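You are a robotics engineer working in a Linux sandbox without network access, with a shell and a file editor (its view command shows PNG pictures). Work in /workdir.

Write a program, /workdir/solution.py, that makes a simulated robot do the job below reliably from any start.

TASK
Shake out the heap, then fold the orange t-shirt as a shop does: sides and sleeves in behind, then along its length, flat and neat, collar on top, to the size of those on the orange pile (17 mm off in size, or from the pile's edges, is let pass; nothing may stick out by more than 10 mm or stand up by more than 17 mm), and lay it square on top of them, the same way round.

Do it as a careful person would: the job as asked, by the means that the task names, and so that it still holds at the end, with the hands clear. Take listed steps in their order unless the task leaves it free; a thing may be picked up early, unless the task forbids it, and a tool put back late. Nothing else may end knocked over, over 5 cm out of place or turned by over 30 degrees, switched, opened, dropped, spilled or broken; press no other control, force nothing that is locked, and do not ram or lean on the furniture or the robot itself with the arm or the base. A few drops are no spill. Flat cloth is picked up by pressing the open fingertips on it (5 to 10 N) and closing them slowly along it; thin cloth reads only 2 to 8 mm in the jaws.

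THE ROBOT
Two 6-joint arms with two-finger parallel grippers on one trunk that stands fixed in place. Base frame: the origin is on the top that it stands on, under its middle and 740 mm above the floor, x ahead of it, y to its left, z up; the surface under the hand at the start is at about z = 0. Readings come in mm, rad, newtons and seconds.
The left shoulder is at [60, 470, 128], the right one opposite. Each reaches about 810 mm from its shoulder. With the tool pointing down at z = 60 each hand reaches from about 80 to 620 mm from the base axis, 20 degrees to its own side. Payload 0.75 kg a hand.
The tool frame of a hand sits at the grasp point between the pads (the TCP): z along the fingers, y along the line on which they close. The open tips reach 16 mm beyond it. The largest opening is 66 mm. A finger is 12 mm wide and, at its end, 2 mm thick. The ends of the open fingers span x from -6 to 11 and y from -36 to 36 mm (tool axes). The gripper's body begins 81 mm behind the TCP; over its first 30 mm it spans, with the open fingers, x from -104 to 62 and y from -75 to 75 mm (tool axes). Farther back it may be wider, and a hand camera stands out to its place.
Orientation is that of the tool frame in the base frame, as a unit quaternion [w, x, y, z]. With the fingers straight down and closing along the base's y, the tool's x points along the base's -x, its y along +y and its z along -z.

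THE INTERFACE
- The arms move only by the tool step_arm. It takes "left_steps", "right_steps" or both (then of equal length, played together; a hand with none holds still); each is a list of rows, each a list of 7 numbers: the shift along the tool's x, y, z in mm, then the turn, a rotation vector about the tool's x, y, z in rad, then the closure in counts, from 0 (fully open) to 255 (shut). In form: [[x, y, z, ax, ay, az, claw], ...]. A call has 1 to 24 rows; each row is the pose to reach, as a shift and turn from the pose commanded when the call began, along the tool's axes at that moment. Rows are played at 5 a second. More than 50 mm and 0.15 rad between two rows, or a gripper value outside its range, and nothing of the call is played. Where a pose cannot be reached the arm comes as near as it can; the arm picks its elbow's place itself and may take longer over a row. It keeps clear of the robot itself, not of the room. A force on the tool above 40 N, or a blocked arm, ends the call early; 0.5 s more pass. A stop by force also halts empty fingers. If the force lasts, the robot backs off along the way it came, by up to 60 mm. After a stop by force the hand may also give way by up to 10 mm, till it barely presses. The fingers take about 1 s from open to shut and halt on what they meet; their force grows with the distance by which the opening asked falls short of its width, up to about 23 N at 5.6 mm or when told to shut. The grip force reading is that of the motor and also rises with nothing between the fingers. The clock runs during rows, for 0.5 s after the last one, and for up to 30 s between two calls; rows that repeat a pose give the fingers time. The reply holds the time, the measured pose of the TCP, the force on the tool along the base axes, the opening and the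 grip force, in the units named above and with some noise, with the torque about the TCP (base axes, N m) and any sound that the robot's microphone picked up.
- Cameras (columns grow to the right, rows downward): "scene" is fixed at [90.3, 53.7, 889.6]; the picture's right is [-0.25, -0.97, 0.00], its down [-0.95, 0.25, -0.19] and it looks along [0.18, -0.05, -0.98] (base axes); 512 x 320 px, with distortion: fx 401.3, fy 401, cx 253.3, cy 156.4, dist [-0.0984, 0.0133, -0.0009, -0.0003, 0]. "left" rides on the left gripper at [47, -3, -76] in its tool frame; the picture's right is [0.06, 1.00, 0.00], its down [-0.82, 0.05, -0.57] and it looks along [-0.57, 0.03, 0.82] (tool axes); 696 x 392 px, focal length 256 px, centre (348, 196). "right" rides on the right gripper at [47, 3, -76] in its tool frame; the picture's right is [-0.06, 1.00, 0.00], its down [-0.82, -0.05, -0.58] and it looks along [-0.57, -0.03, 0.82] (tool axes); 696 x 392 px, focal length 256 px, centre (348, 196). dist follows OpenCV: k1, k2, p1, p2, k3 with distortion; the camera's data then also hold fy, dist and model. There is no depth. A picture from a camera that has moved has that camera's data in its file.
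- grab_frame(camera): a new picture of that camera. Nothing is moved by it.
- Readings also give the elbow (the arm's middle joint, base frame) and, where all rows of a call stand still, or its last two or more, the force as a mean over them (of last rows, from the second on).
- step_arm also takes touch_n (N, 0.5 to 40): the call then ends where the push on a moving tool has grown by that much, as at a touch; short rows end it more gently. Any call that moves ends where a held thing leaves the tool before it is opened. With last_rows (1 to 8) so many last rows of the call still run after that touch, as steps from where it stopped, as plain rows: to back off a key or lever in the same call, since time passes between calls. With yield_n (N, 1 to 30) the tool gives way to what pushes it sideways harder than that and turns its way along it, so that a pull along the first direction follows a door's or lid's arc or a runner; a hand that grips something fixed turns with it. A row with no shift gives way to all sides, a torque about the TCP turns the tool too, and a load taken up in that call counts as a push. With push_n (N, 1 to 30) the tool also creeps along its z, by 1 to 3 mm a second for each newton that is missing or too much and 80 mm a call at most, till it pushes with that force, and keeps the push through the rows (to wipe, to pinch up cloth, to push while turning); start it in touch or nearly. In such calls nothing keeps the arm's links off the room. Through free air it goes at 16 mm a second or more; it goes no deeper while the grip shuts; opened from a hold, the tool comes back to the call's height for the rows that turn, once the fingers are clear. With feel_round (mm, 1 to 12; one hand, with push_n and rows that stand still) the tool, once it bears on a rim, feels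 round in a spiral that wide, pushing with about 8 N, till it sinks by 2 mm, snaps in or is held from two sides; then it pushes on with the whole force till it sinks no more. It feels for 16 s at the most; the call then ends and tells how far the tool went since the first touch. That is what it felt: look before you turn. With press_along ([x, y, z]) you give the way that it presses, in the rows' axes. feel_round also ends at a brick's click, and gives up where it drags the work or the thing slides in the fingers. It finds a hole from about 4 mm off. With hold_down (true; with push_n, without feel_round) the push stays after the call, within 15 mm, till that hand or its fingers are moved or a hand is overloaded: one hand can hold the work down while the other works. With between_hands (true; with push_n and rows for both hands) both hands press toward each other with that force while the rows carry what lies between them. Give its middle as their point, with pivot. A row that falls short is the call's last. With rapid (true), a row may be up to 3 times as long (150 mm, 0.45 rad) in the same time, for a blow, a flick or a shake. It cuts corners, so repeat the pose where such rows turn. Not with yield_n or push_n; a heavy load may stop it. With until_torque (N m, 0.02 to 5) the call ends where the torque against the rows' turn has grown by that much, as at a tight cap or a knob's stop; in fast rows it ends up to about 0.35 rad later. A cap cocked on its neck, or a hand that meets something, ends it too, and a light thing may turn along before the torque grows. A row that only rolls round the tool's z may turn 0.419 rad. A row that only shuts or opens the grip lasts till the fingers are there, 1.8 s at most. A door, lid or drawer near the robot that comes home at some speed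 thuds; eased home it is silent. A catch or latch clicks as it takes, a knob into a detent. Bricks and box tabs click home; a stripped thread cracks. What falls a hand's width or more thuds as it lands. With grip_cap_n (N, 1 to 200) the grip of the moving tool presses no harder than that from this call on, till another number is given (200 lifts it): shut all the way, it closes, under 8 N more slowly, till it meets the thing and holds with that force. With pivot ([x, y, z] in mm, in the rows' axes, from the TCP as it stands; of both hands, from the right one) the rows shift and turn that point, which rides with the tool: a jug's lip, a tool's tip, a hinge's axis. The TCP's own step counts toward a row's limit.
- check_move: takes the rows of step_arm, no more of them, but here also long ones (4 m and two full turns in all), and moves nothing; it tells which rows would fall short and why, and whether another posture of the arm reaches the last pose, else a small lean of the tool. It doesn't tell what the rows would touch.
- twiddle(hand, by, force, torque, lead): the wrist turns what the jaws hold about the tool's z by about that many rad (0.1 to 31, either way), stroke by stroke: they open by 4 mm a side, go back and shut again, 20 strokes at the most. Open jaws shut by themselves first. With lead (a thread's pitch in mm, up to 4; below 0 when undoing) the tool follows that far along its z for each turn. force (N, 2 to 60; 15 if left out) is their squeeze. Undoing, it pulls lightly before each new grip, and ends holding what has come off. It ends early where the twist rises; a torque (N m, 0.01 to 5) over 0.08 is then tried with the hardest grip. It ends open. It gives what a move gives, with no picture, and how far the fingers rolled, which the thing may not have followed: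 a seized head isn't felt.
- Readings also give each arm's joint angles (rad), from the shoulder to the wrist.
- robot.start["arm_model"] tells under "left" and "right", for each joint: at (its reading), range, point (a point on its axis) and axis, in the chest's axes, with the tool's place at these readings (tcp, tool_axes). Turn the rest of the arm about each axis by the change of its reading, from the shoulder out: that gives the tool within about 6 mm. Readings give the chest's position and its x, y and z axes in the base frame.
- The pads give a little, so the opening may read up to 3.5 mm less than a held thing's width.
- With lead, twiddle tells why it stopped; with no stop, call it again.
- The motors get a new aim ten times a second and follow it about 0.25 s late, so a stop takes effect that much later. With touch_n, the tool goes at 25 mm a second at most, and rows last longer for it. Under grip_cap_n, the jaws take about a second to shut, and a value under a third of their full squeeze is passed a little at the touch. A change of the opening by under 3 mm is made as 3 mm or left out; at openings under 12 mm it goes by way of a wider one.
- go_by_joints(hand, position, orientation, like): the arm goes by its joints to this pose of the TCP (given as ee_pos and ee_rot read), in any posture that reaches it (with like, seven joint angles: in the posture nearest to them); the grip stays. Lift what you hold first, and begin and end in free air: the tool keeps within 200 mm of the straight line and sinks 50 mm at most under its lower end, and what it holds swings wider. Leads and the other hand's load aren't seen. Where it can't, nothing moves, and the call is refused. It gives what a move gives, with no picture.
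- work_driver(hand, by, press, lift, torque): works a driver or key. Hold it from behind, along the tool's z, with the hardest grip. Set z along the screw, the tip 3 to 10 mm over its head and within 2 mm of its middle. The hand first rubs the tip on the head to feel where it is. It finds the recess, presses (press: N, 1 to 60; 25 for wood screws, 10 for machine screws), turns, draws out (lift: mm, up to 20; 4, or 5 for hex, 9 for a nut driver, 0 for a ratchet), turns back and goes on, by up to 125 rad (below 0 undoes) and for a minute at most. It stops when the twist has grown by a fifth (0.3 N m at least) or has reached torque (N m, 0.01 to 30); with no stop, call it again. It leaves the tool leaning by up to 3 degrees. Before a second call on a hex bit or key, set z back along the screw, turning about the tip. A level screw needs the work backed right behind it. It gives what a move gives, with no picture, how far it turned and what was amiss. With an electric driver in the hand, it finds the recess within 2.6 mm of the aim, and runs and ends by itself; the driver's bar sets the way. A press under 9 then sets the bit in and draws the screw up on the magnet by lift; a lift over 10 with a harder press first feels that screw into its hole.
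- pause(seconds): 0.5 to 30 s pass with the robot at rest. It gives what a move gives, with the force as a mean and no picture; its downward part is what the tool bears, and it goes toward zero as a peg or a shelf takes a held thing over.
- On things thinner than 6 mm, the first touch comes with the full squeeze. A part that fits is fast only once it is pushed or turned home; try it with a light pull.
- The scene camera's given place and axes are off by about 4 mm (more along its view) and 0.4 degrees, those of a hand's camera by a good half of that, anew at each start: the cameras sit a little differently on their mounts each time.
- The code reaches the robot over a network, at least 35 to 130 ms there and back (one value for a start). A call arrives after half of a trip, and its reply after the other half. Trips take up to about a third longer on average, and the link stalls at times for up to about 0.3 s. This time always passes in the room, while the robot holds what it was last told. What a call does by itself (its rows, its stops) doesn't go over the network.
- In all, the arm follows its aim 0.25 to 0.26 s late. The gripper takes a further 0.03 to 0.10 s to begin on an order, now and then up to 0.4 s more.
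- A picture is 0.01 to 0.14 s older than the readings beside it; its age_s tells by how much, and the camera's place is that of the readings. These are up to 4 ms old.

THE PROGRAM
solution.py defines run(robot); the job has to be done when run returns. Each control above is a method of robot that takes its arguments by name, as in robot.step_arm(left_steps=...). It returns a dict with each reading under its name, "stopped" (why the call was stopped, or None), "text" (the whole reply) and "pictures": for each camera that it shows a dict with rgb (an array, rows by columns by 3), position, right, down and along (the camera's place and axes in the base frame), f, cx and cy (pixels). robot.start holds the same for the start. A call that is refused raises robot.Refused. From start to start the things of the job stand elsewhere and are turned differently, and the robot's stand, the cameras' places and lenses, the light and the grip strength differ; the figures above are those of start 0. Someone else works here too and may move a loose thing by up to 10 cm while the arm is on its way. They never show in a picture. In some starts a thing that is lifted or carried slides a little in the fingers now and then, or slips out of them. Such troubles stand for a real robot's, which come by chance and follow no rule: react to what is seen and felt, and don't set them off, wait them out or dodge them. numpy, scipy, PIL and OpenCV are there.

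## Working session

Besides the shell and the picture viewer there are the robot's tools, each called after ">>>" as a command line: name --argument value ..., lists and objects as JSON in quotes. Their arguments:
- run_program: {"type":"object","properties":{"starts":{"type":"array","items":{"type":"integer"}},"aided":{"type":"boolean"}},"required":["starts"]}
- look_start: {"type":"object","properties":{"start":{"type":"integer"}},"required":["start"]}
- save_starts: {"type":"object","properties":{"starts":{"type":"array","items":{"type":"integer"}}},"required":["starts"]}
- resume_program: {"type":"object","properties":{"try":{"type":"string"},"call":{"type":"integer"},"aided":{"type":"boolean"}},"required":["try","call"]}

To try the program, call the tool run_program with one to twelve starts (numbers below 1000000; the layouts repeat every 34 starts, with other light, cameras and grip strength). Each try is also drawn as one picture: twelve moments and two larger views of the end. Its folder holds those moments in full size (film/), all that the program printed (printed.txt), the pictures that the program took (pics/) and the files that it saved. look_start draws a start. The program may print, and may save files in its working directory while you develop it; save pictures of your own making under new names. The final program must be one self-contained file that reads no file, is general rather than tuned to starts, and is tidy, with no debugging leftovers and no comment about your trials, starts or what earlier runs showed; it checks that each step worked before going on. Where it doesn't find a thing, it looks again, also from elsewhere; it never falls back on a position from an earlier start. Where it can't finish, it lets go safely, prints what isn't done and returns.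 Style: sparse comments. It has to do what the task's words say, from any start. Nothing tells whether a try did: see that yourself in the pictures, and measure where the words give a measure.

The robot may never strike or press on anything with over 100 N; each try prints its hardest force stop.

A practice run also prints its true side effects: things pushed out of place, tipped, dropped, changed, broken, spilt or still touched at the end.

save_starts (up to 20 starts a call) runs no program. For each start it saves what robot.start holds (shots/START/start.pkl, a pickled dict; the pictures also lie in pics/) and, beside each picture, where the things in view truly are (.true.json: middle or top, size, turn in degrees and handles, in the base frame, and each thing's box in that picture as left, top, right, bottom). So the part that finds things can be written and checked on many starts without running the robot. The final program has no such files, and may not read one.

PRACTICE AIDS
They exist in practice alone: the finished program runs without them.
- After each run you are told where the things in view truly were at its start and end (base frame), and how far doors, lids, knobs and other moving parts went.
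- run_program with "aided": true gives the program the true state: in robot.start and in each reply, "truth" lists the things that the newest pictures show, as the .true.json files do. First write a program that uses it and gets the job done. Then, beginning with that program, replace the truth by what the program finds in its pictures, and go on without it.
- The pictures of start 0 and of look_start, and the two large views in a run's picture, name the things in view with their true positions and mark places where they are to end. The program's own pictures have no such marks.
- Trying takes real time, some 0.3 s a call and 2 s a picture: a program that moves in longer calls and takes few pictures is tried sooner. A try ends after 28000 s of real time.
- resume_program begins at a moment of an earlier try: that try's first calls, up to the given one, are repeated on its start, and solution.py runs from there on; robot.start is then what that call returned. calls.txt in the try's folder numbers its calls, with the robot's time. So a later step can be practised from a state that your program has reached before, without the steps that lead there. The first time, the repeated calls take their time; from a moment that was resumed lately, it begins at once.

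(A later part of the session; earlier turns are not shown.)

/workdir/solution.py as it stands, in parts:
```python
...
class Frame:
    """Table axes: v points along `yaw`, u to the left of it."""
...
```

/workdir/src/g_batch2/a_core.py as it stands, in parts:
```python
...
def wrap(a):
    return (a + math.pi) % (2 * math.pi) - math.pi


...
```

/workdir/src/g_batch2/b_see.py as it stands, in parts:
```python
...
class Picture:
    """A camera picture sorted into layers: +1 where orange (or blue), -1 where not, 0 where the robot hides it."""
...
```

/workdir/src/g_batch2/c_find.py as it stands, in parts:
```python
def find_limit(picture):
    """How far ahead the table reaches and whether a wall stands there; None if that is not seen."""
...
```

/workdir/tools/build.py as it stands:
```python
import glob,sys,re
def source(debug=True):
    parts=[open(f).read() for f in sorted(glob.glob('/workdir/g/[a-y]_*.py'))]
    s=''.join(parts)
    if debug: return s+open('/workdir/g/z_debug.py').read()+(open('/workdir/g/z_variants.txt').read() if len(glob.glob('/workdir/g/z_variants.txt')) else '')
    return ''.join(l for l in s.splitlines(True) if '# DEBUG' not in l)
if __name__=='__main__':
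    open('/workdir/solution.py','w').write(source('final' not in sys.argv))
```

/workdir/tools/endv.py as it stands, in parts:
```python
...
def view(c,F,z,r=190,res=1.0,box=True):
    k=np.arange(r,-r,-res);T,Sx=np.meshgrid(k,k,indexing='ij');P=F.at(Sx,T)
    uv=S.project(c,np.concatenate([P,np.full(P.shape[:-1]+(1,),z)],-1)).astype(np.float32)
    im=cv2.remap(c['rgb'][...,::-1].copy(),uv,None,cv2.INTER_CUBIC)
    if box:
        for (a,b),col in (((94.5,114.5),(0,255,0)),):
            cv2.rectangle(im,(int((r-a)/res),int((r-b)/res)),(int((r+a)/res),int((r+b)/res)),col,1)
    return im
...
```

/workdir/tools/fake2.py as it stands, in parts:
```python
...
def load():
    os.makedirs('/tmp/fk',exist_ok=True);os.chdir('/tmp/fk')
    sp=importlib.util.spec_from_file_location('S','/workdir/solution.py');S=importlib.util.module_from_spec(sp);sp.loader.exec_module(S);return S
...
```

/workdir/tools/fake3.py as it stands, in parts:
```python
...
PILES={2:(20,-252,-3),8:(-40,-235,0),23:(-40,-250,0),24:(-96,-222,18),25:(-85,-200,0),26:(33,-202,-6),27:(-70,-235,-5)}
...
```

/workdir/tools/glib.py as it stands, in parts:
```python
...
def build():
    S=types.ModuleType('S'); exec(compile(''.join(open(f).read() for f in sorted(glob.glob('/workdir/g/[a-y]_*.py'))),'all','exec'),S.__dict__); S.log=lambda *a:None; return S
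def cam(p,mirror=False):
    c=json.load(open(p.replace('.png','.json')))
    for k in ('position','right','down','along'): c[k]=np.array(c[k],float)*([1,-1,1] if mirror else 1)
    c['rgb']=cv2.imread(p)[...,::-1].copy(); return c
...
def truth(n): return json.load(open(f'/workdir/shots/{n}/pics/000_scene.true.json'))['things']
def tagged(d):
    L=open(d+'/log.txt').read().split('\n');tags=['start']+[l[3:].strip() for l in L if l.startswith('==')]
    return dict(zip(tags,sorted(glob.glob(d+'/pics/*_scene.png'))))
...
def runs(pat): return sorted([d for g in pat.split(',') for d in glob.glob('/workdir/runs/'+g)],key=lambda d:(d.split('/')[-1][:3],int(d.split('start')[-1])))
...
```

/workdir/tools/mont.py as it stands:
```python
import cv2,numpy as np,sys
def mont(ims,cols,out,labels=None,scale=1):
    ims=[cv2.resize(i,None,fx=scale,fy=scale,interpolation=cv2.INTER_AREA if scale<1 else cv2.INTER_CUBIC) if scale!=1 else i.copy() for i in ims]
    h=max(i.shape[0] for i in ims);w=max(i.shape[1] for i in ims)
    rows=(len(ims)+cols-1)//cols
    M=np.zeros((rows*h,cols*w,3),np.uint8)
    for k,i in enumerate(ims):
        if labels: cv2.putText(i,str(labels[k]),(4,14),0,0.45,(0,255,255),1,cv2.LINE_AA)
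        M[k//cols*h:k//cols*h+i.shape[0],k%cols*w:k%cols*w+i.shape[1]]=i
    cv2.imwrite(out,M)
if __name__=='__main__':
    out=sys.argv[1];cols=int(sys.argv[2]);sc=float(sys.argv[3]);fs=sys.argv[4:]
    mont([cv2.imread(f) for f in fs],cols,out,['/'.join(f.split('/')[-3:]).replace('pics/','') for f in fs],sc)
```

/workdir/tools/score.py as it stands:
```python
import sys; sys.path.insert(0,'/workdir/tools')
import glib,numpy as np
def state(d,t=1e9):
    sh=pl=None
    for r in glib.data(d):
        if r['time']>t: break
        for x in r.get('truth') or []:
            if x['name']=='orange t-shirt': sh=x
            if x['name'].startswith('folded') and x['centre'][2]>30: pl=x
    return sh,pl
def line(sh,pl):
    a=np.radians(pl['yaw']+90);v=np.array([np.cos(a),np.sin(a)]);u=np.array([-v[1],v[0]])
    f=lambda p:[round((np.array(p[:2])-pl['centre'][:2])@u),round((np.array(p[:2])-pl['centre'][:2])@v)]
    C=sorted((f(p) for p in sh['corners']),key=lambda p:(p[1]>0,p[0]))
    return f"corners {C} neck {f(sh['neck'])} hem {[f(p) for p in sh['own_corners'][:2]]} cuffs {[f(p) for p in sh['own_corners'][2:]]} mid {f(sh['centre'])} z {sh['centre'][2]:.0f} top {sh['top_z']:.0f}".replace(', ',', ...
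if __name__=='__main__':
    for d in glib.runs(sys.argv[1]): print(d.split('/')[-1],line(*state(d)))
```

View /workdir/view/a.png

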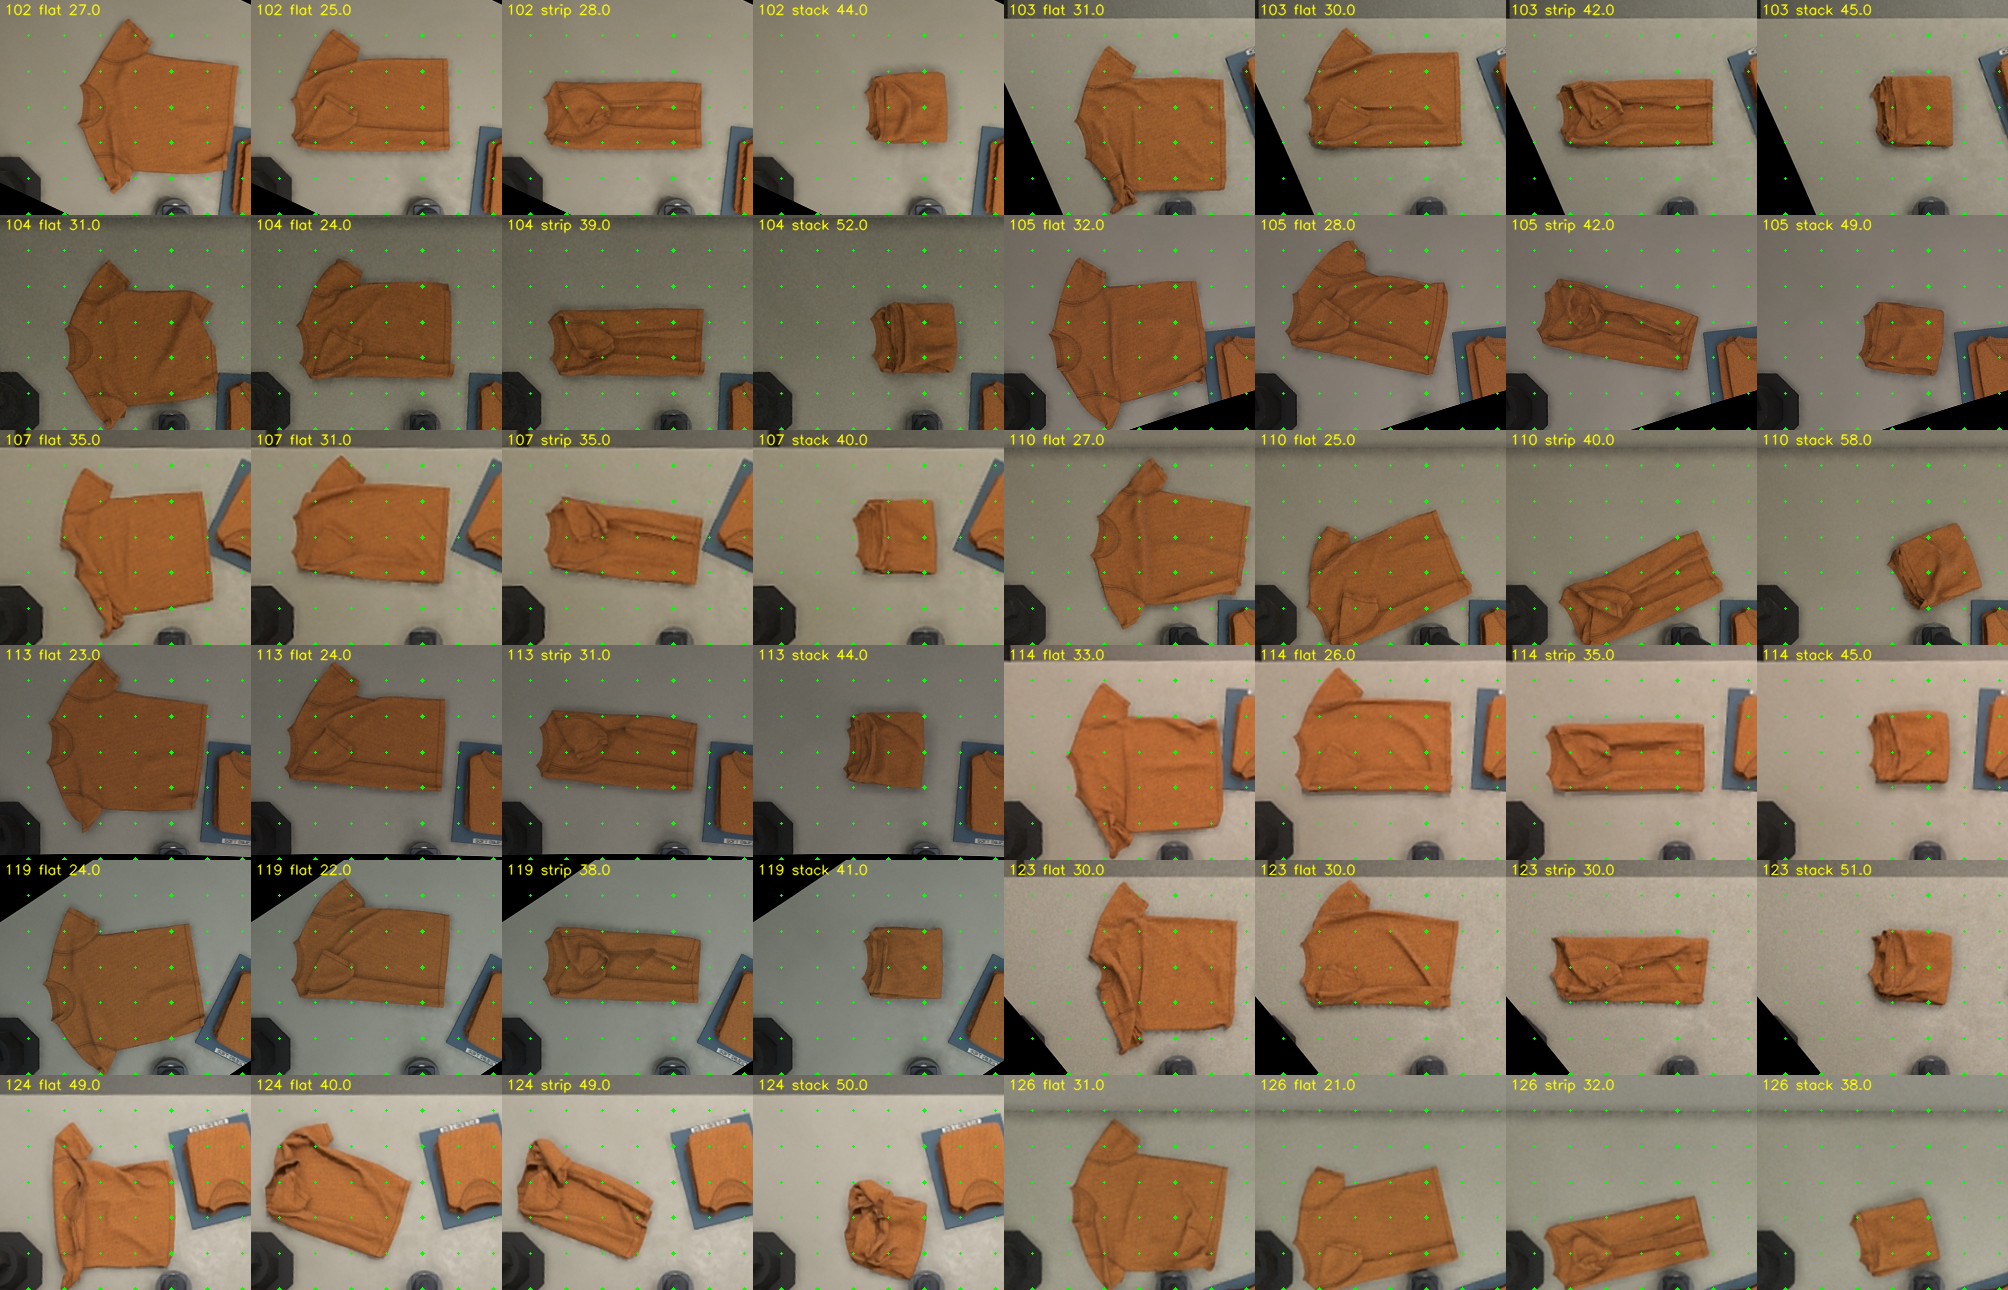

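```bash
cd /workdir; cat > /tmp/lay.py <<'E'
import sys; sys.path.insert(0,'/workdir/tools')
import glib,numpy as np,cv2,pickle
from fake3 import PILES
S=glib.build()
L=[]
for n in range(34):
    T=glib.truth(n)
    p=[t for t in T if t['name'].startswith('folded') and t['centre'][2]>30]
    x,y,a=(*p[0]['centre'][:2],p[0]['yaw']+90) if p else PILES[n%34]
    lim=S.find_limit(S.Picture(glib.cam(f'/workdir/shots/{n}/pics/000_scene.png')))
    m=1 if y>0 else -1
    h=T[0]['centre']
    L.append((n,x,y*m,float(S.wrap(np.radians(a)*m)),lim[0],lim[1],h[0],h[1]*m))
    print(n,round(x),round(y*m),round(np.degrees(S.wrap(np.radians(a)*m))),lim,'heap',round(h[0]),round(h[1]*m))
pickle.dump(L,open('/workdir/tools/layouts.pkl','wb'))
E
python3 /tmp/lay.py; cat tools/layv.py; nproc
```

```text
0 99 257 5 (np.float64(646.0), True) heap 296 -54
1 345 298 161 (np.float64(562.0), False) heap 114 34
2 20 252 3 (np.float64(598.0), True) heap 260 -128
3 150 202 -7 (np.float64(742.0), True) heap 389 -28
4 -7 217 -17 (np.float64(550.0), True) heap 225 -64
5 341 236 -154 (np.float64(552.0), False) heap 167 -41
6 314 333 175 (np.float64(542.0), False) heap 151 83
7 315 154 173 (np.float64(504.0), False) heap 65 -168
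8 -40 235 0 (np.float64(548.0), True) heap 235 -5
9 78 217 1 (np.float64(690.0), True) heap 351 -128
10 120 252 4 (np.float64(742.0), True) heap 407 -89
11 181 209 4 (np.float64(752.0), True) heap 365 -75
12 321 254 -175 (np.float64(556.0), False) heap 171 -88
13 324 267 -169 (np.float64(560.0), False) heap 189 -71
14 190 245 -8 (np.float64(742.0), True) heap 393 -85
15 252 191 -163 (np.float64(514.0), False) heap 56 -200
16 89 270 6 (np.float64(698.0), True) heap 344 -26
17 164 238 26 (np.float64(742.0), True) heap 349 -67
18 -3 210 -6 (np.float64(534.0), True) heap 197 -24
19 6 219 -9 (np.float64(598.0), True) heap 263 -126
20 351 309 -178 (np.float64(552.0), False) heap 176 81
21 309 376 -160 (np.float64(554.0), False) heap 126 95
22 331 136 167 (np.float64(554.0), False) heap 110 -161
23 -40 250 0 (np.float64(546.0), True) heap 233 -14
24 -96 222 -18 (np.float64(496.0), True) heap 156 -54
25 -85 200 0 (np.float64(532.0), True) heap 206 -87
26 33 202 6 (np.float64(650.0), True) heap 283 -175
27 -70 235 5 (np.float64(540.0), True) heap 205 -22
28 351 392 -174 (np.float64(548.0), False) heap 91 105
29 46 238 -8 (np.float64(606.0), True) heap 234 -143
30 327 384 179 (np.float64(552.0), False) heap 166 14
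31 199 219 -19 (np.float64(760.0), True) heap 377 -81
32 351 156 155 (np.float64(558.0), False) heap 81 -203
33 -23 249 -3 (np.float64(594.0), True) heap 199 -62
import sys; sys.path.insert(0,'/workdir/tools')
import glib,numpy as np,re
from score import state,line
from scipy.spatial.transform import Rotation as Ro
for d in glib.runs(sys.argv[1]):
    L=open(d+'/log.txt').read().split('\n');t=0;ts={}
    for l in L:
        m=re.match(r'\[t=([\d.]+)',l)
        if m: t=float(m.group(1))
        if l.startswith('=='): ts.setdefault(l.split()[1],t)
    if 'landed' not in ts: continue
    print(d[-3:],[l.strip() for l in L if 'sight' in l][:1])
    sh,pl=state(d,ts['hung']);a=np.radians(pl['yaw']+90);v=np.array([np.cos(a),np.sin(a),0]);u=np.array([-v[1],v[0],0]);B=np.array([u,v,[0,0,1]]);o=np.array(pl['centre'][:2]+[0])
    for r in glib.data(d):
        if ts['hung']-.1<=r['time']<=ts['landed']+3:
            s=f"  {r['time']:.1f}"
            for h in ('left','right'):
                R=Ro.from_quat(np.roll(r[h+'_ee_rot'],-1)).as_matrix();tip=np.array(r[h+'_ee_pos'])+16*R[:,2]
                s+=f" | {(B@(tip-o)).round().astype(int).tolist()} z{(B@R[:,2]).round(1).tolist()} y{(B@R[:,1]).round(1).tolist()}".replace(', ',',')
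            print(s)
            if r['time']>=ts['landed']-.1 or abs(r['time']-ts['hung'])<.1: print('        ',line(state(d,r['time'])[0],pl))
2
```

```bash
cd /workdir; python3 - <<'E'
import pickle,numpy as np
s=pickle.load(open('shots/0/start.pkl','rb'))
for h in ('left','right'):
    print(h)
    m=s['arm_model'][h]
    for k,v in m.items():
        if k=='joints':
            for j in v: print('  ',j)
        else: print(k,v)
E
grep -v truth runs/020_start113/log.txt | cut -c1-210 | head -150
```

```text
left
at [0.66794, -0.03979, 0.0, 1.5708, 0.0, 1.62124, 0.66724]
range [[-3.05433, 3.05433], [-1.81514, 1.22173], [0.0, 0.0], [0.03491, 3.10669], [-3.05433, 3.05433], [-1.8326, 2.19911], [-3.05433, 3.05433]]
point [[60.0, 470.0, -48.0], [60.0, 470.0, 0.0], [60.0, 470.0, 0.0], [97.4, 440.5, 302.2], [254.3, 316.7, 310.1], [332.7, 254.9, 314.1], [331.8, 255.6, 209.3]]
axis [[0.0, 0.0, -1.0], [0.6194, 0.7851, 0.0], [0.0, 0.0, 0.0], [0.6194, 0.7851, 0.0], [-0.7845, 0.6189, -0.0397], [0.6194, 0.7851, 0.0001], [0.0083, -0.0067, 0.9999]]
slides [False, False, False, False, False, False, False]
tcp [331.1, 256.2, 114.3]
tool_axes [[-1.0, -0.0001, 0.0075], [-0.0001, 1.0, 0.0067], [-0.0075, 0.0067, -0.9999]]
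right
at [0.92345, 0.40038, 0.0, 0.97285, 0.0, 1.78111, 0.92171]
range [[-3.05433, 3.05433], [-1.81514, 1.22173], [0.0, 0.0], [0.03491, 3.10669], [-3.05433, 3.05433], [-1.8326, 2.19911], [-3.05433, 3.05433]]
point [[60.0, -470.0, -48.0], [60.0, -470.0, 0.0], [60.0, -470.0, 0.0], [163.6, -333.0, 253.1], [281.9, -176.6, 292.3], [341.0, -98.3, 312.0], [340.2, -99.4, 207.2]]
axis [[0.0, 0.0, 1.0], [-0.7976, 0.6031, 0.0], [0.0, 0.0, 0.0], [-0.7976, 0.6031, 0.0], [0.5914, 0.7821, 0.1963], [-0.7976, 0.6031, 0.0], [-0.0078, -0.0102, -0.9999]]
slides [False, False, False, False, False, False, False]
tcp [339.6, -100.4, 112.2]
tool_axes [[-1.0, -0.0009, 0.007], [-0.001, 0.9999, -0.0102], [-0.007, -0.0102, -0.9999]]
VAR {'width': 60, 'lean': 0.5, 'scoop': 25, 'inset': 23, 'run': 30, 'lay': 0.8, 'open': 26, 'cuff': 20, 'roll': 58, 'nudges': 2, 'rounds': 2}
[t=3.2 r=4] 12r  | l [300,530,250] e[-1,-2,-6] op 66.0 F[-1,0,-5] | r [300,-530,250] e[-3,-1,-3] op 66.0 F[1,0,-2]
    strain 6
[t=7.6 r=12] 17r  | r [151,-189,362] e[1,-6,4] op 66.0 F[1,-1,4]
collar lines [0.0088, 0.0282]
[t=11.6 r=19] 15r  | r [300,-530,250] e[-4,2,-3] op 66.0 F[-5,1,-4]
pile hand [ 178. -192.] -0.088 scene [ 179. -208.] -0.069 1.0
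room 748.0 True mirrored False
    place [201. -47.] 0.35 cost 1
    place [318. -45.] 0.0 cost 17
    place [276. -57.] -0.13 cost 32
== heap 4
    strain 0
[t=18.4 r=32] 18r  | l [317,165,24] e[3,-1,7] op 44.1 F[2,-1,4] | r [403,-30,24] e[2,2,11] op 44.2 F[2,1,3]
    align left [0. 0.] rim 1.6
    align right [-0.  4.] rim 4.9
[t=22.9 r=112] 17r ['push_n'] | l [313,167,13] e[2,-4,-8] op 4.2 F[-5,6,14] | r [400,-26,13] e[6,6,-9] op 6.8 F[2,0,7]
[t=24.5 r=148] 2r  | l [316,163,70] e[-4,4,-8] op 4.0 F[0,2,-5] | r [399,-20,70] e[-1,-3,-24] op 4.0 F[0,-1,-5]
GRIP left op 4.0 in 17 side -2
GRIP right op 4.0 in 19 side -4
[t=27.8 r=238] 12r  | l [207,236,410] e[4,0,-4] op 4.0 F[0,-3,-5] | r [365,-196,410] e[3,2,-11] op 4.0 F[-2,1,-4]
[t=29.5 r=277] 5r ['rapid'] | l [207,236,410] e[-6,8,2] op 4.0 F[0,1,-7] | r [365,-196,410] e[-4,-1,-4] op 4.0 F[-9,-2,-10]
[t=32.6 r=345] 12r  | l [355,254,160] e[-10,2,3] op 4.0 F[-6,1,-2] | r [513,-178,160] e[-3,0,-3] op 4.0 F[-10,-3,-3]
[t=33.9 r=377] 1r  | r [514,-181,163] e[-2,2,-3] op 66.0 F[-12,-3,-4]
[t=37.1 r=427] 12r  | r [300,-530,250] e[3,0,-8] op 66.0 F[6,-1,3]
== dropped 5
    strain 0
[t=42.7 r=509] 23r  | r [193,109,27] e[0,2,3] op 43.9 F[0,3,2]
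    align right [-10.   8.] rim -1.7
[t=47.1 r=574] 17r ['push_n','press_along'] | r [182,109,13] e[1,3,-10] op 4.6 F[0,6,8]
[t=48.2 r=595] 2r  | r [182,109,40] e[0,-3,-15] op 3.3 F[-1,-6,-4]
GRIP right op 3.3 in 14 side 0
[t=52.2 r=677] 16r  | l [338,210,419] e[-2,5,-1] op 3.9 F[-6,4,-10] | r [338,-90,505] e[-3,-5,4] op 3.3 F[-6,-4,-9]
[t=55.7 r=749] 10r ['rapid'] | l [338,210,419] e[4,3,4] op 3.9 F[-8,4,-11] | r [338,-90,505] e[-4,-3,7] op 3.3 F[-8,-6,-11]
[t=61.2 r=836] 24r  | l [261,256,190] e[2,0,-3] op 3.8 F[4,-5,3] | r [321,-45,194] e[2,0,-6] op 2.4 F[4,7,2]
[t=63.5 r=873] 8r  | l [83,245,14] e[2,1,5] op 3.8 F[0,-2,4] | r [175,-45,14] e[4,3,12] op 2.4 F[1,0,3]
[t=65.1 r=898] 5r  | l [67,276,24] e[2,-3,-1] op 25.8 F[1,-6,-2] | r [175,-76,45] e[-1,3,-5] op 25.3 F[1,6,-3]
[t=66.3 r=901] 3r  | l [67,276,114] e[0,3,-5] op 25.8 F[0,0,-5] | r [175,-76,135] e[-2,0,-12] op 25.3 F[0,1,-4]
[t=69.6 r=907] 12r  | l [300,530,250] e[-4,1,-3] op 66.0 F[-4,-2,-4] | r [300,-530,250] e[-1,1,-1] op 66.0 F[-5,2,-4]
== flat 6
fit 0.89 [282. -82.] -0.14
neckline 0.0441
line -61 collar 109 length 412
    strain 0
[t=74.0 r=916] 15r  | l [425,299,24] e[2,-1,5] op 49.6 F[1,0,2] | r [362,-71,24] e[1,2,11] op 49.5 F[1,2,3]
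    align right [-2.  6.] rim -0.2
    align left [-2. -4.] rim None
[t=78.6 r=977] 17r ['push_n'] | l [421,297,13] e[0,-3,-9] op 4.3 F[-5,1,6] | r [369,-76,13] e[1,6,-9] op 5.0 F[-1,-1,6]
[t=79.7 r=1000] 2r  | l [421,295,40] e[-5,1,-8] op 4.3 F[-1,0,-4] | r [369,-74,40] e[-4,-3,-14] op 4.6 F[0,0,-4]
GRIP right op 4.6 in 18 side 0
GRIP left op 4.3 in 16 side -2
    stretch 377 0.1
[t=80.8 r=1018] 1r  | l [422,300,40] e[-4,0,-7] op 4.3 F[0,0,-4] | r [369,-79,40] e[-3,1,-11] op 4.6 F[7,9,-1]
    stretch 382 5.2
[t=83.2 r=1054] 9r  | l [384,305,400] e[-1,2,5] op 4.3 F[-5,1,-9] | r [334,-75,400] e[-5,1,3] op 4.6 F[-8,-5,-11]
[t=85.0 r=1078] 5r ['rapid'] | l [384,305,400] e[-1,3,6] op 4.3 F[-8,0,-10] | r [334,-75,400] e[-1,-2,5] op 4.6 F[-6,-6,-10]
[t=89.7 r=1136] 20r  | l [251,348,26] e[1,-2,7] op 4.2 F[0,-1,2] | r [202,-32,26] e[3,2,10] op 4.6 F[0,2,3]
[t=90.8 r=1151] 2r  | l [236,352,2] e[2,-3,9] op 4.3 F[1,0,5] | r [184,-32,-1] e[4,3,9] op 4.6 F[0,2,3]
[t=92.5 r=1171] 5r  | l [241,387,12] e[-3,-2,5] op 33.6 F[-6,-1,-1] | r [185,-68,12] e[-1,4,-2] op 34.0 F[1,9,-2]
[t=93.8 r=1173] 3r  | l [241,387,102] e[-1,-2,-2] op 33.6 F[1,0,-4] | r [185,-68,102] e[-1,-3,-11] op 34.4 F[0,0,-5]
[t=97.2 r=1176] 12r  | l [300,530,250] e[-2,0,0] op 65.8 F[-5,-1,-5] | r [300,-530,250] e[-6,-2,1] op 65.7 F[-4,3,-5]
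== flat 7
fit 0.92 [296. -58.] -0.03
neckline 0.0
hem corner 261 cuff 323
    strain 2
[t=102.4 r=1185] 18r  | l [519,221,27] e[1,-2,10] op 43.8 F[3,-1,3] | r [433,-36,27] e[-1,2,10] op 44.2 F[2,2,4]
    align right [-0.  6.] rim -0.5
    align left [-2. -6.] rim -2.5
[t=107.0 r=1226] 17r ['push_n'] | l [522,220,13] e[-1,-3,-11] op 3.4 F[-7,4,5] | r [439,-41,13] e[-1,5,-10] op 4.2 F[-8,-8,7]
[t=108.4 r=1241] 1r  | l [519,220,25] e[-5,0,-12] op 3.1 F[-3,2,-3] | r [436,-37,25] e[-3,-2,-15] op 2.2 F[3,2,-2]
GRIP right op 2.2 in 10 side -1
GRIP left op 3.1 in 13 side 1
[t=111.5 r=1289] 11r  | l [293,238,44] e[1,-2,2] op 3.1 F[3,-5,-2] | r [316,-25,34] e[-1,-1,-15] op 2.2 F[4,8,-3]
[t=112.6 r=1303] 2r  | l [289,240,20] e[1,-5,9] op 3.1 F[1,-1,4] | r [316,-23,27] e[0,0,-8] op 2.2 F[2,5,0]
[t=114.2 r=1322] 5r  | l [262,243,33] e[2,-4,0] op 31.8 F[4,-5,-3] | r [288,-21,40] e[1,0,-15] op 32.5 F[2,9,-3]
[t=115.5 r=1325] 3r  | l [262,243,123] e[-1,1,-6] op 31.8 F[0,0,-4] | r [288,-21,130] e[0,-4,-20] op 32.5 F[0,0,-4]
[t=118.9 r=1328] 12r  | l [300,530,250] e[-4,-2,-4] op 66.0 F[-5,-2,-5] | r [300,-530,250] e[-8,1,-8] op 65.8 F[-5,0,-6]
== strip 8
strip 434 197
    strain 0
[t=125.5 r=1336] 24r  | l [209,-44,112] e[2,-1,4] op 48.0 F[-1,12,-2] | r [365,-43,112] e[0,-1,-1] op 49.4 F[-9,-10,-3]
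[t=126.7 r=1338] 3r  | l [209,-44,26] e[2,-3,9] op 48.0 F[0,-2,2] | r [365,-43,26] e[2,3,3] op 49.4 F[2,1,3]
    align right [-4.  4.] rim 0.8
    align left [-8. -4.] rim 1.5
[t=131.3 r=1403] 17r ['push_n'] | l [196,-38,13] e[10,-3,-10] op 3.8 F[0,-4,9] | r [364,-48,13] e[-6,8,-10] op 6.3 F[-7,-5,6]
[t=132.7 r=1424] 1r  | l [202,-37,30] e[1,6,-19] op 3.6 F[0,2,-4] | r [358,-46,30] e[-3,-1,-17] op 3.9 F[1,4,-2]
GRIP right op 3.9 in 19 side 4
GRIP left op 3.6 in 14 side -3
[t=135.0 r=1461] 7r  | l [199,-115,150] e[0,1,8] op 3.6 F[0,2,1] | r [352,-118,150] e[0,4,-11] op 3.9 F[8,8,1]
== dragged 9
drag 150 moved [-153.32269181    6.        ] -0.034
[t=138.4 r=1510] 13r  | l [224,150,65] e[1,-3,8] op 3.6 F[2,0,2] | r [376,142,65] e[1,1,8] op 3.8 F[-2,-3,1]
[t=139.5 r=1525] 2r  | l [223,157,35] e[2,-4,8] op 3.6 F[1,-1,3] | r [375,144,35] e[1,2,10] op 3.8 F[1,2,3]
[t=141.1 r=1547] 5r  | l [228,190,48] e[-2,-4,1] op 34.4 F[3,-5,-2] | r [380,189,49] e[3,1,8] op 34.4 F[2,3,3]
[t=142.4 r=1565] 3r  | l [228,190,138] e[-1,-1,-4] op 34.4 F[1,-1,-5] | r [380,189,139] e[-3,1,-32] op 34.4 F[0,1,-3]
[t=147.6 r=1571] 20r  | l [300,530,250] e[-5,-1,-2] op 66.0 F[-5,-2,-5] | r [300,-530,250] e[-1,1,-8] op 65.8 F[1,0,-5]
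== stack 10
stack 217 200 [302.   3.] -0.04 tow -0.0 30 0.9 cost 42 to [425.  27.]
    strain 0
[t=153.3 r=1578] 19r  | r [299,25,32] e[5,4,9] op 55.2 F[1,2,3]
    align right [-4.  4.] rim -0.6
[t=157.6 r=1620] 17r ['push_n','press_along'] | r [295,21,13] e[4,7,-7] op 6.3 F[-1,-4,9]
[t=158.9 r=1633] 1r  | r [295,21,22] e[1,2,-14] op 4.0 F[-2,0,0]
GRIP right op 4.0 in 21 side 0
[t=162.5 r=1673] 14r  | r [405,45,22] e[0,2,-1] op 3.8 F[-2,-3,2]
[t=163.5 r=1683] 2r  | r [405,42,13] e[1,4,0] op 3.8 F[2,3,4]
== towed 11
[t=165.4 r=1702] 5r  | r [426,24,25] e[-1,2,-11] op 44.2 F[-8,-9,-1]
[t=166.8 r=1713] 3r  | r [426,24,115] e[1,2,-24] op 44.2 F[12,11,1]
[t=170.8 r=1718] 16r  | r [300,-530,250] e[5,2,-15] op 66.0 F[2,0,-2]
== stack 12
stack 223 200 [424.  23.] 0.74 tow -0.0 0 0.0 cost 20 to [424.  23.]
    strain 6
[t=176.2 r=1725] 17r  | r [152,-189,362] e[-1,-1,-1] op 66.0 F[-1,-2,1]
[t=180.2 r=1729] 15r  | r [300,-530,250] e[-3,3,-7] op 66.0 F[1,1,3]
pile hand [ 178. -193.] -0.084 scene [ 179. -208.] -0.073 1.0
landing short -0.0 0 cost 8
    strain 2
    strain 6
[t=187.2 r=1738] 19r  | l [262,-144,96] e[0,-4,9] op 66.0 F[1,-2,3] | r [252,-284,96] e[4,4,-2] op 66.0 F[2,-1,2]
[t=188.8 r=1744] 3r  | l [262,-144,192] e[-1,-3,-26] op 66.0 F[-1,0,-4] | r [252,-284,181] e[0,2,-9] op 66.0 F[0,-1,-6]
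    sight {'left': ([262.0, -144.0, 62.0], [3.0, -12.0]), 'right': ([252.0, -284.0, 62.0], [-1.0, 0.0])}
[t=193.0 r=1748] 16r  | l [300,530,250] e[-2,-5,-9] op 66.0 F[0,-1,-3] | r [300,-530,250] e[0,5,-10] op 66.0 F[1,0,-2]
== ready 14
ready 223 199 [[201.0, 75.0], [212.0, -75.0]]
    strain 4
[t=198.2 r=1754] 19r  | l [348,205,38] e[0,-3,5] op 60.0 F[1,-1,3] | r [233,121,38] e[2,4,3] op 60.0 F[0,2,3]
    align left [10.  4.] rim 3.3
    align right [-12.   6.] rim -2.9
[t=202.6 r=1799] 17r ['push_n'] | l [383,203,13] e[-1,-7,-3] op 3.8 F[-5,3,8] | r [227,101,13] e[9,9,-6] op 6.1 F[-2,6,8]
[t=204.1 r=1818] 2r  | l [385,195,45] e[-6,3,-8] op 3.4 F[0,-1,-5] | r [241,103,45] e[-4,-2,-20] op 4.2 F[0,-1,-3]
GRIP left op 3.4 in 38 side 0
GRIP right op 4.2 in 36 side -1
[t=206.4 r=1860] 7r  | l [459,114,254] e[-6,1,0] op 3.4 F[-7,5,-4] | r [315,22,254] e[-7,8,-19] op 4.2 F[0,0,-5]
== lifted 15
[t=209.8 r=1918] 13r  | l [42,-133,249] e[-3,-3,-20] op 3.0 F[0,-3,-3] | r [46,-276,249] e[-2,3,2] op 4.0 F[1,4,3]
== hung 16
[t=211.1 r=1943] 1r  | l [42,-133,227] e[-2,-1,-20] op 3.0 F[1,-13,2] | r [46,-276,227] e[-4,2,3] op 4.0 F[-2,4,4]
[t=212.1 r=1958] 2r  | l [44,-131,247] e[-6,0,-26] op 3.0 F[0,1,-5] | r [49,-277,224] e[-5,2,2] op 4.0 F[-1,4,4]
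[t=214.8 r=1997] 10r  | l [234,-147,76] e[-6,3,1] op 3.0 F[-6,10,2] | r [238,-290,76] e[-7,4,3] op 4.0 F[-6,-1,0]
[t=215.8 r=2015] 2r  | l [247,-150,61] e[-7,1,8] op 3.1 F[-8,8,6] | r [252,-294,59] e[-7,3,5] op 4.0 F[-6,-1,1]
== landed 17
[t=217.8 r=2058] 5r  | l [305,-154,76] e[-6,3,2] op 25.3 F[-9,10,1] | r [309,-298,74] e[-8,3,3] op 25.9 F[-7,-1,0]
[t=219.2 r=2063] 3r  | l [305,-154,166] e[-3,0,-27] op 25.3 F[2,-4,-3] | r [309,-298,164] e[-4,3,-6] op 25.9 F[0,0,-4]
[t=223.5 r=2067] 16r  | l [300,530,250] e[-5,1,-8] op 65.8 F[1,0,-4] | r [300,-530,250] e[-4,3,-5] op 65.8 F[4,0,1]
== laid 18
    strain 6
[t=227.8 r=2072] 17r  | r [152,-189,362] e[-4,-3,6] op 65.8 F[0,-1,1]
over [ 68. -12.  -1.  -0.]
```

```bash
cd /workdir; ls runs | grep -E '^01[0-4]' | tr '\n' ' '; ls runs/013_start60 runs/013_start60/pics; grep -v truth runs/013_start60/log.txt | cut -c1-200 | tail -45; ls src
```

```text
011_start128 011_start162 011_start196 011_start230 011_start264 011_start298 011_start332 011_start366 011_start400 011_start434 011_start60 011_start94 012_start128 012_start162 012_start196 012_start230 012_start264 012_start298 012_start332 012_start366 012_start400 012_start434 012_start60 012_start94 013_start128 013_start162 013_start196 013_start230 013_start264 013_start298 013_start332 013_start366 013_start400 013_start434 013_start60 013_start94 014_start26 runs/013_start60:
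calls.txt
data.jsonl
film
film.png
log.txt
pics
printed.txt
solution.py

runs/013_start60/pics:
000_left.json
000_left.png
000_right.json
000_right.png
000_scene.json
000_scene.png
002_left.json
002_left.png
003_right.json
003_right.png
013_scene.json
013_scene.png
016_right.json
016_right.png
020_right.json
020_right.png
030_scene.json
030_scene.png
032_right.json
032_right.png
033_left.json
033_left.png
037_right.json
037_right.png
038_left.json
038_left.png
046_scene.json
046_scene.png
047_left.json
047_left.png
048_right.json
048_right.png
051_scene.json
051_scene.png
053_right.json
053_right.png
054_left.json
054_left.png
058_right.json
058_right.png
059_left.json
059_left.png
063_scene.json
063_scene.png
064_left.json
064_left.png
065_right.json
065_right.png
069_scene.json
069_scene.png
073_left.json
073_left.png
074_right.json
074_right.png
078_left.json
078_left.png
079_right.json
079_right.png
081_scene.json
081_scene.png
082_left.json
082_left.png
083_right.json
083_right.png
086_scene.json
086_scene.png
087_left.json
087_left.png
088_right.json
088_right.png
093_scene.json
093_scene.png
095_right.json
095_right.png
097_right.json
097_right.png
100_right.json
100_right.png
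102_right.json
102_right.png
106_right.json
106_right.png
108_scene.json
108_scene.png
110_left.json
110_left.png
113_scene.json
113_scene.png
114_right.json
114_right.png
117_right.json
117_right.png
119_right.json
119_right.png
121_scene.json
121_scene.png
strip width 150 176
strip length 430
[t=95.2 r=1861] 21r  | l [202,-25,205] e[0,2,3] op 66.1 F[-1,13,-5] | r [429,-151,205] e[2,-6,4] op 65.8 F[-11,-7,-5]
[t=97.0 r=1866] 6r  | l [239,-68,42] e[0,1,8] op 47.8 F[1,-4,3] | r [386,-80,42] e[5,-6,9] op 47.3 F[1,1,2]
    resync left 5
    resync right 6
    align left [-8. 10.] rim -1.5
    align right [-2. -6.] rim 1.5
[t=101.3 r=1986] 17r {'push_n': 5} | l [230,-66,28] e[8,1,-7] op 6.7 F[-1,4,7] | r [388,-75,28] e[-1,-2,-13] op 8.4 F[-3,-3,8]
[t=102.6 r=2025] 1r  | l [235,-64,45] e[0,6,-13] op 4.9 F[0,5,-3] | r [381,-72,45] e[1,-8,-20] op 7.0 F[0,-1,-3]
SCOOP left (0.1, 48, 9, 0) op 4.9 in 14 side -3
SCOOP right (0.1, 48, 9, 0) op 7.0 in 17 side 1
[t=104.6 r=2099] 7r  | l [229,-166,162] e[2,6,-1] op 4.6 F[-1,15,-4] | r [387,-190,165] e[2,-1,-10] op 6.7 F[7,6,1]
== dragged
collar moved -187 29
[t=107.8 r=2214] 12r  | l [239,102,77] e[-1,0,-2] op 4.3 F[4,-7,-1] | r [387,76,79] e[2,-7,-3] op 6.7 F[-8,-12,-2]
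[t=108.7 r=2251] 2r  | l [241,105,48] e[-1,1,8] op 4.3 F[-1,2,2] | r [386,87,49] e[2,-7,-2] op 6.7 F[-6,-10,1]
== hem over
[t=110.9 r=2322] 7r  | l [242,143,150] e[-3,3,-7] op 33.6 F[1,-1,-5] | r [384,130,147] e[4,-4,-31] op 33.9 F[8,14,1]
[t=116.3 r=2334] 24r  | l [323,622,259] e[-4,0,1] op 66.1 F[-5,-3,-5] | r [335,-419,259] e[5,-1,-2] op 65.8 F[6,2,2]
[t=117.0 r=2337] 1r  | l [330,640,260] e[-4,0,1] op 66.1 F[-4,-4,-6] | r [330,-440,260] e[7,-2,-2] op 65.8 F[7,1,3]
== stack
[t=120.7 r=2345] 15r  | r [-100,-263,97] e[5,-4,0] op 65.8 F[0,1,3]
pile [  33. -202.] [ 0.9945219  -0.10452846] off [0. 0.] None None
[t=122.1 r=2350] 4r  | r [0,-199,216] e[1,-5,-12] op 65.8 F[0,2,-4]
stack 194 216
[t=125.3 r=2357] 13r  | r [430,-77,75] e[2,-4,5] op 65.8 F[1,0,3]
    corner offset [-8. -6.]
[t=127.2 r=2362] 6r  | r [328,-54,48] e[7,-4,5] op 61.8 F[1,0,2]
    resync right 2
    align right [-6. -4.] rim -0.5
[t=131.7 r=2484] 17r {'push_n': 5,'press_along': [-9.555494098820077e-17,-0.2955202066613395,0.9553364891256059]} | r [325,-48,28] e[5,0,-16] op 4.6 F[-2,-1,10]
[t=132.7 r=2517] 2r  | r [325,-48,60] e[1,-7,-21] op 4.1 F[-1,0,-4]
SCOOP right (0.3, 62, 8, 0) op 4.1 in 26 side -1
[t=135.2 r=2628] 9r  | r [312,95,311] e[6,3,-28] op 4.1 F[6,15,4]
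== stack hung
[t=138.6 r=2730] 14r  | r [157,-214,281] e[4,-2,-4] op 3.5 F[4,6,4]
[t=141.1 r=2838] 9r  | r [-59,-192,90] e[8,-6,-4] op 3.5 F[6,-4,0]
[t=142.0 r=2874] 2r  | r [-74,-185,77] e[9,-5,-3] op 3.5 F[5,-4,1]
== on pile
[t=144.1 r=2926] 7r  | r [-129,-179,184] e[2,-3,-20] op 39.7 F[0,1,-4]
[t=145.9 r=2930] 6r  | r [13,-197,316] e[-1,1,-11] op 65.8 F[0,0,-3]
[t=146.9 r=2934] 2r  | r [73,-203,316] e[1,3,-6] op 65.8 F[0,7,3]
[t=149.5 r=2940] 10r  | l [330,640,260] e[-3,2,2] op 66.1 F[-1,-1,-1] | r [330,-440,260] e[-2,-3,3] op 65.8 F[-4,-1,-2]
== end
base.py
base6.py
dbg.py
exp1.py
exp2.py
exp3.py
exp4.py
exp5.py
exp6.py
exp7.py
g_batch1
g_batch2
general1.py
grip.py
grip6.py
ids.py
moves.py
moves6.py
probe1.py
vision.py
```

```bash
cd /workdir; cat > /tmp/v13.py <<'E'
import sys; sys.path.insert(0,'/workdir/tools')
import glib,cv2,glob,numpy as np
from mont import mont
import endv
S=endv.S
ims=[];lab=[]
F=S.Frame((33,-202),-0.105)
for d in glib.runs('013_*'):
    T=glib.tagged(d)
    if 'stack hung' not in T: continue
    f=sorted(glob.glob(d+'/pics/*_right.png'))[-1]
    ims.append(endv.view(glib.cam(f),F,65));lab.append(d.split('start')[-1])
    ims.append(endv.view(glib.cam(T['stack']),S.Frame((310,50),np.pi/2),15,box=False));lab.append('before')
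mont(ims,6,'/workdir/view/a.png',lab)
E
python3 /tmp/v13.py; grep -n "hung" -B12 -A16 runs/013_start60/solution.py | tail -70
```

```text
733-    A.go({"right": aim("right", xyz(c - 10 * u - 10 * v, 150), grip_axes(u, 1, lean), OPEN)}, {"right": aim("right", xyz(c - 10 * u - 10 * v, 60), grip_axes(u, 1, lean), OPEN)})
734-    OFFSET["right"], _ = shift_between(wide, View(A.picture("right"), 15), c, OFFSET["right"])
735-    log("    corner offset", OFFSET["right"].round())
736-    got = scoop(A, wide, {"right": (p, u, 1)}, [stack_kind, (0.55, 66, 8, 6), (0.2, 66, 8, 0)], 45)
737-    if not got:
738-        return log("missed stack")
739-    held = (GRIP["right"] - got["right"]) @ u
740-    side = (GRIP["right"] - got["right"]) @ left_of(u)
741-    g = GRIP["right"]
742-    A.go({"right": aim("right", xyz(g + 45 * u, 140), grip_axes(u, 1, 0.5 * lean))},
743-         {"right": aim("right", xyz(g + 130 * u, 235), grip_axes(u, 1, 0))},
744-         {"right": aim("right", xyz(g + 150 * u, 300), grip_axes(u, 1, 0))})
745:    snap(A, "stack hung")
746-    hang_len = 229 - held
747-    end = pile + off - (114.5 - held) * d - side * left_of(d)
748-    s0 = hang_len + 10 + 60 * (lay_run - 1)
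749-
750-    def over(s, z, lean):
751-        return {"right": aim("right", xyz(end + s * d, z), grip_axes(d, -1, lean))}
752-    A.go(over(s0, 310, 0), {**over(s0, 62 + hang_len, 0), "n": 2})
753-    A.picture("left")
754-    A.go(*[over(s0 * (1 - t ** (0.8 / lay_run)), 70 + (hang_len - 8) * (1 - t), end_lean * t) for t in np.linspace(0.12, 0.96, 8)])
755-    settle(A, {"right": xyz(end, 62)})
756-    snap(A, "on pile", "right", z=60)
757-    release(A, {"right": -d}, 40, max(held, 10) + 20)
758-    A.go({"right": aim("right", xyz(pile - 20 * d, 300), tool(math.pi / 2, -0.3), OPEN)})
759-    A.picture("right")
760-    A.go({"right": aim("right", xyz(pile + 40 * d, 300), tool(math.pi / 2, -0.3), OPEN)})
761-    A.picture("right")
```

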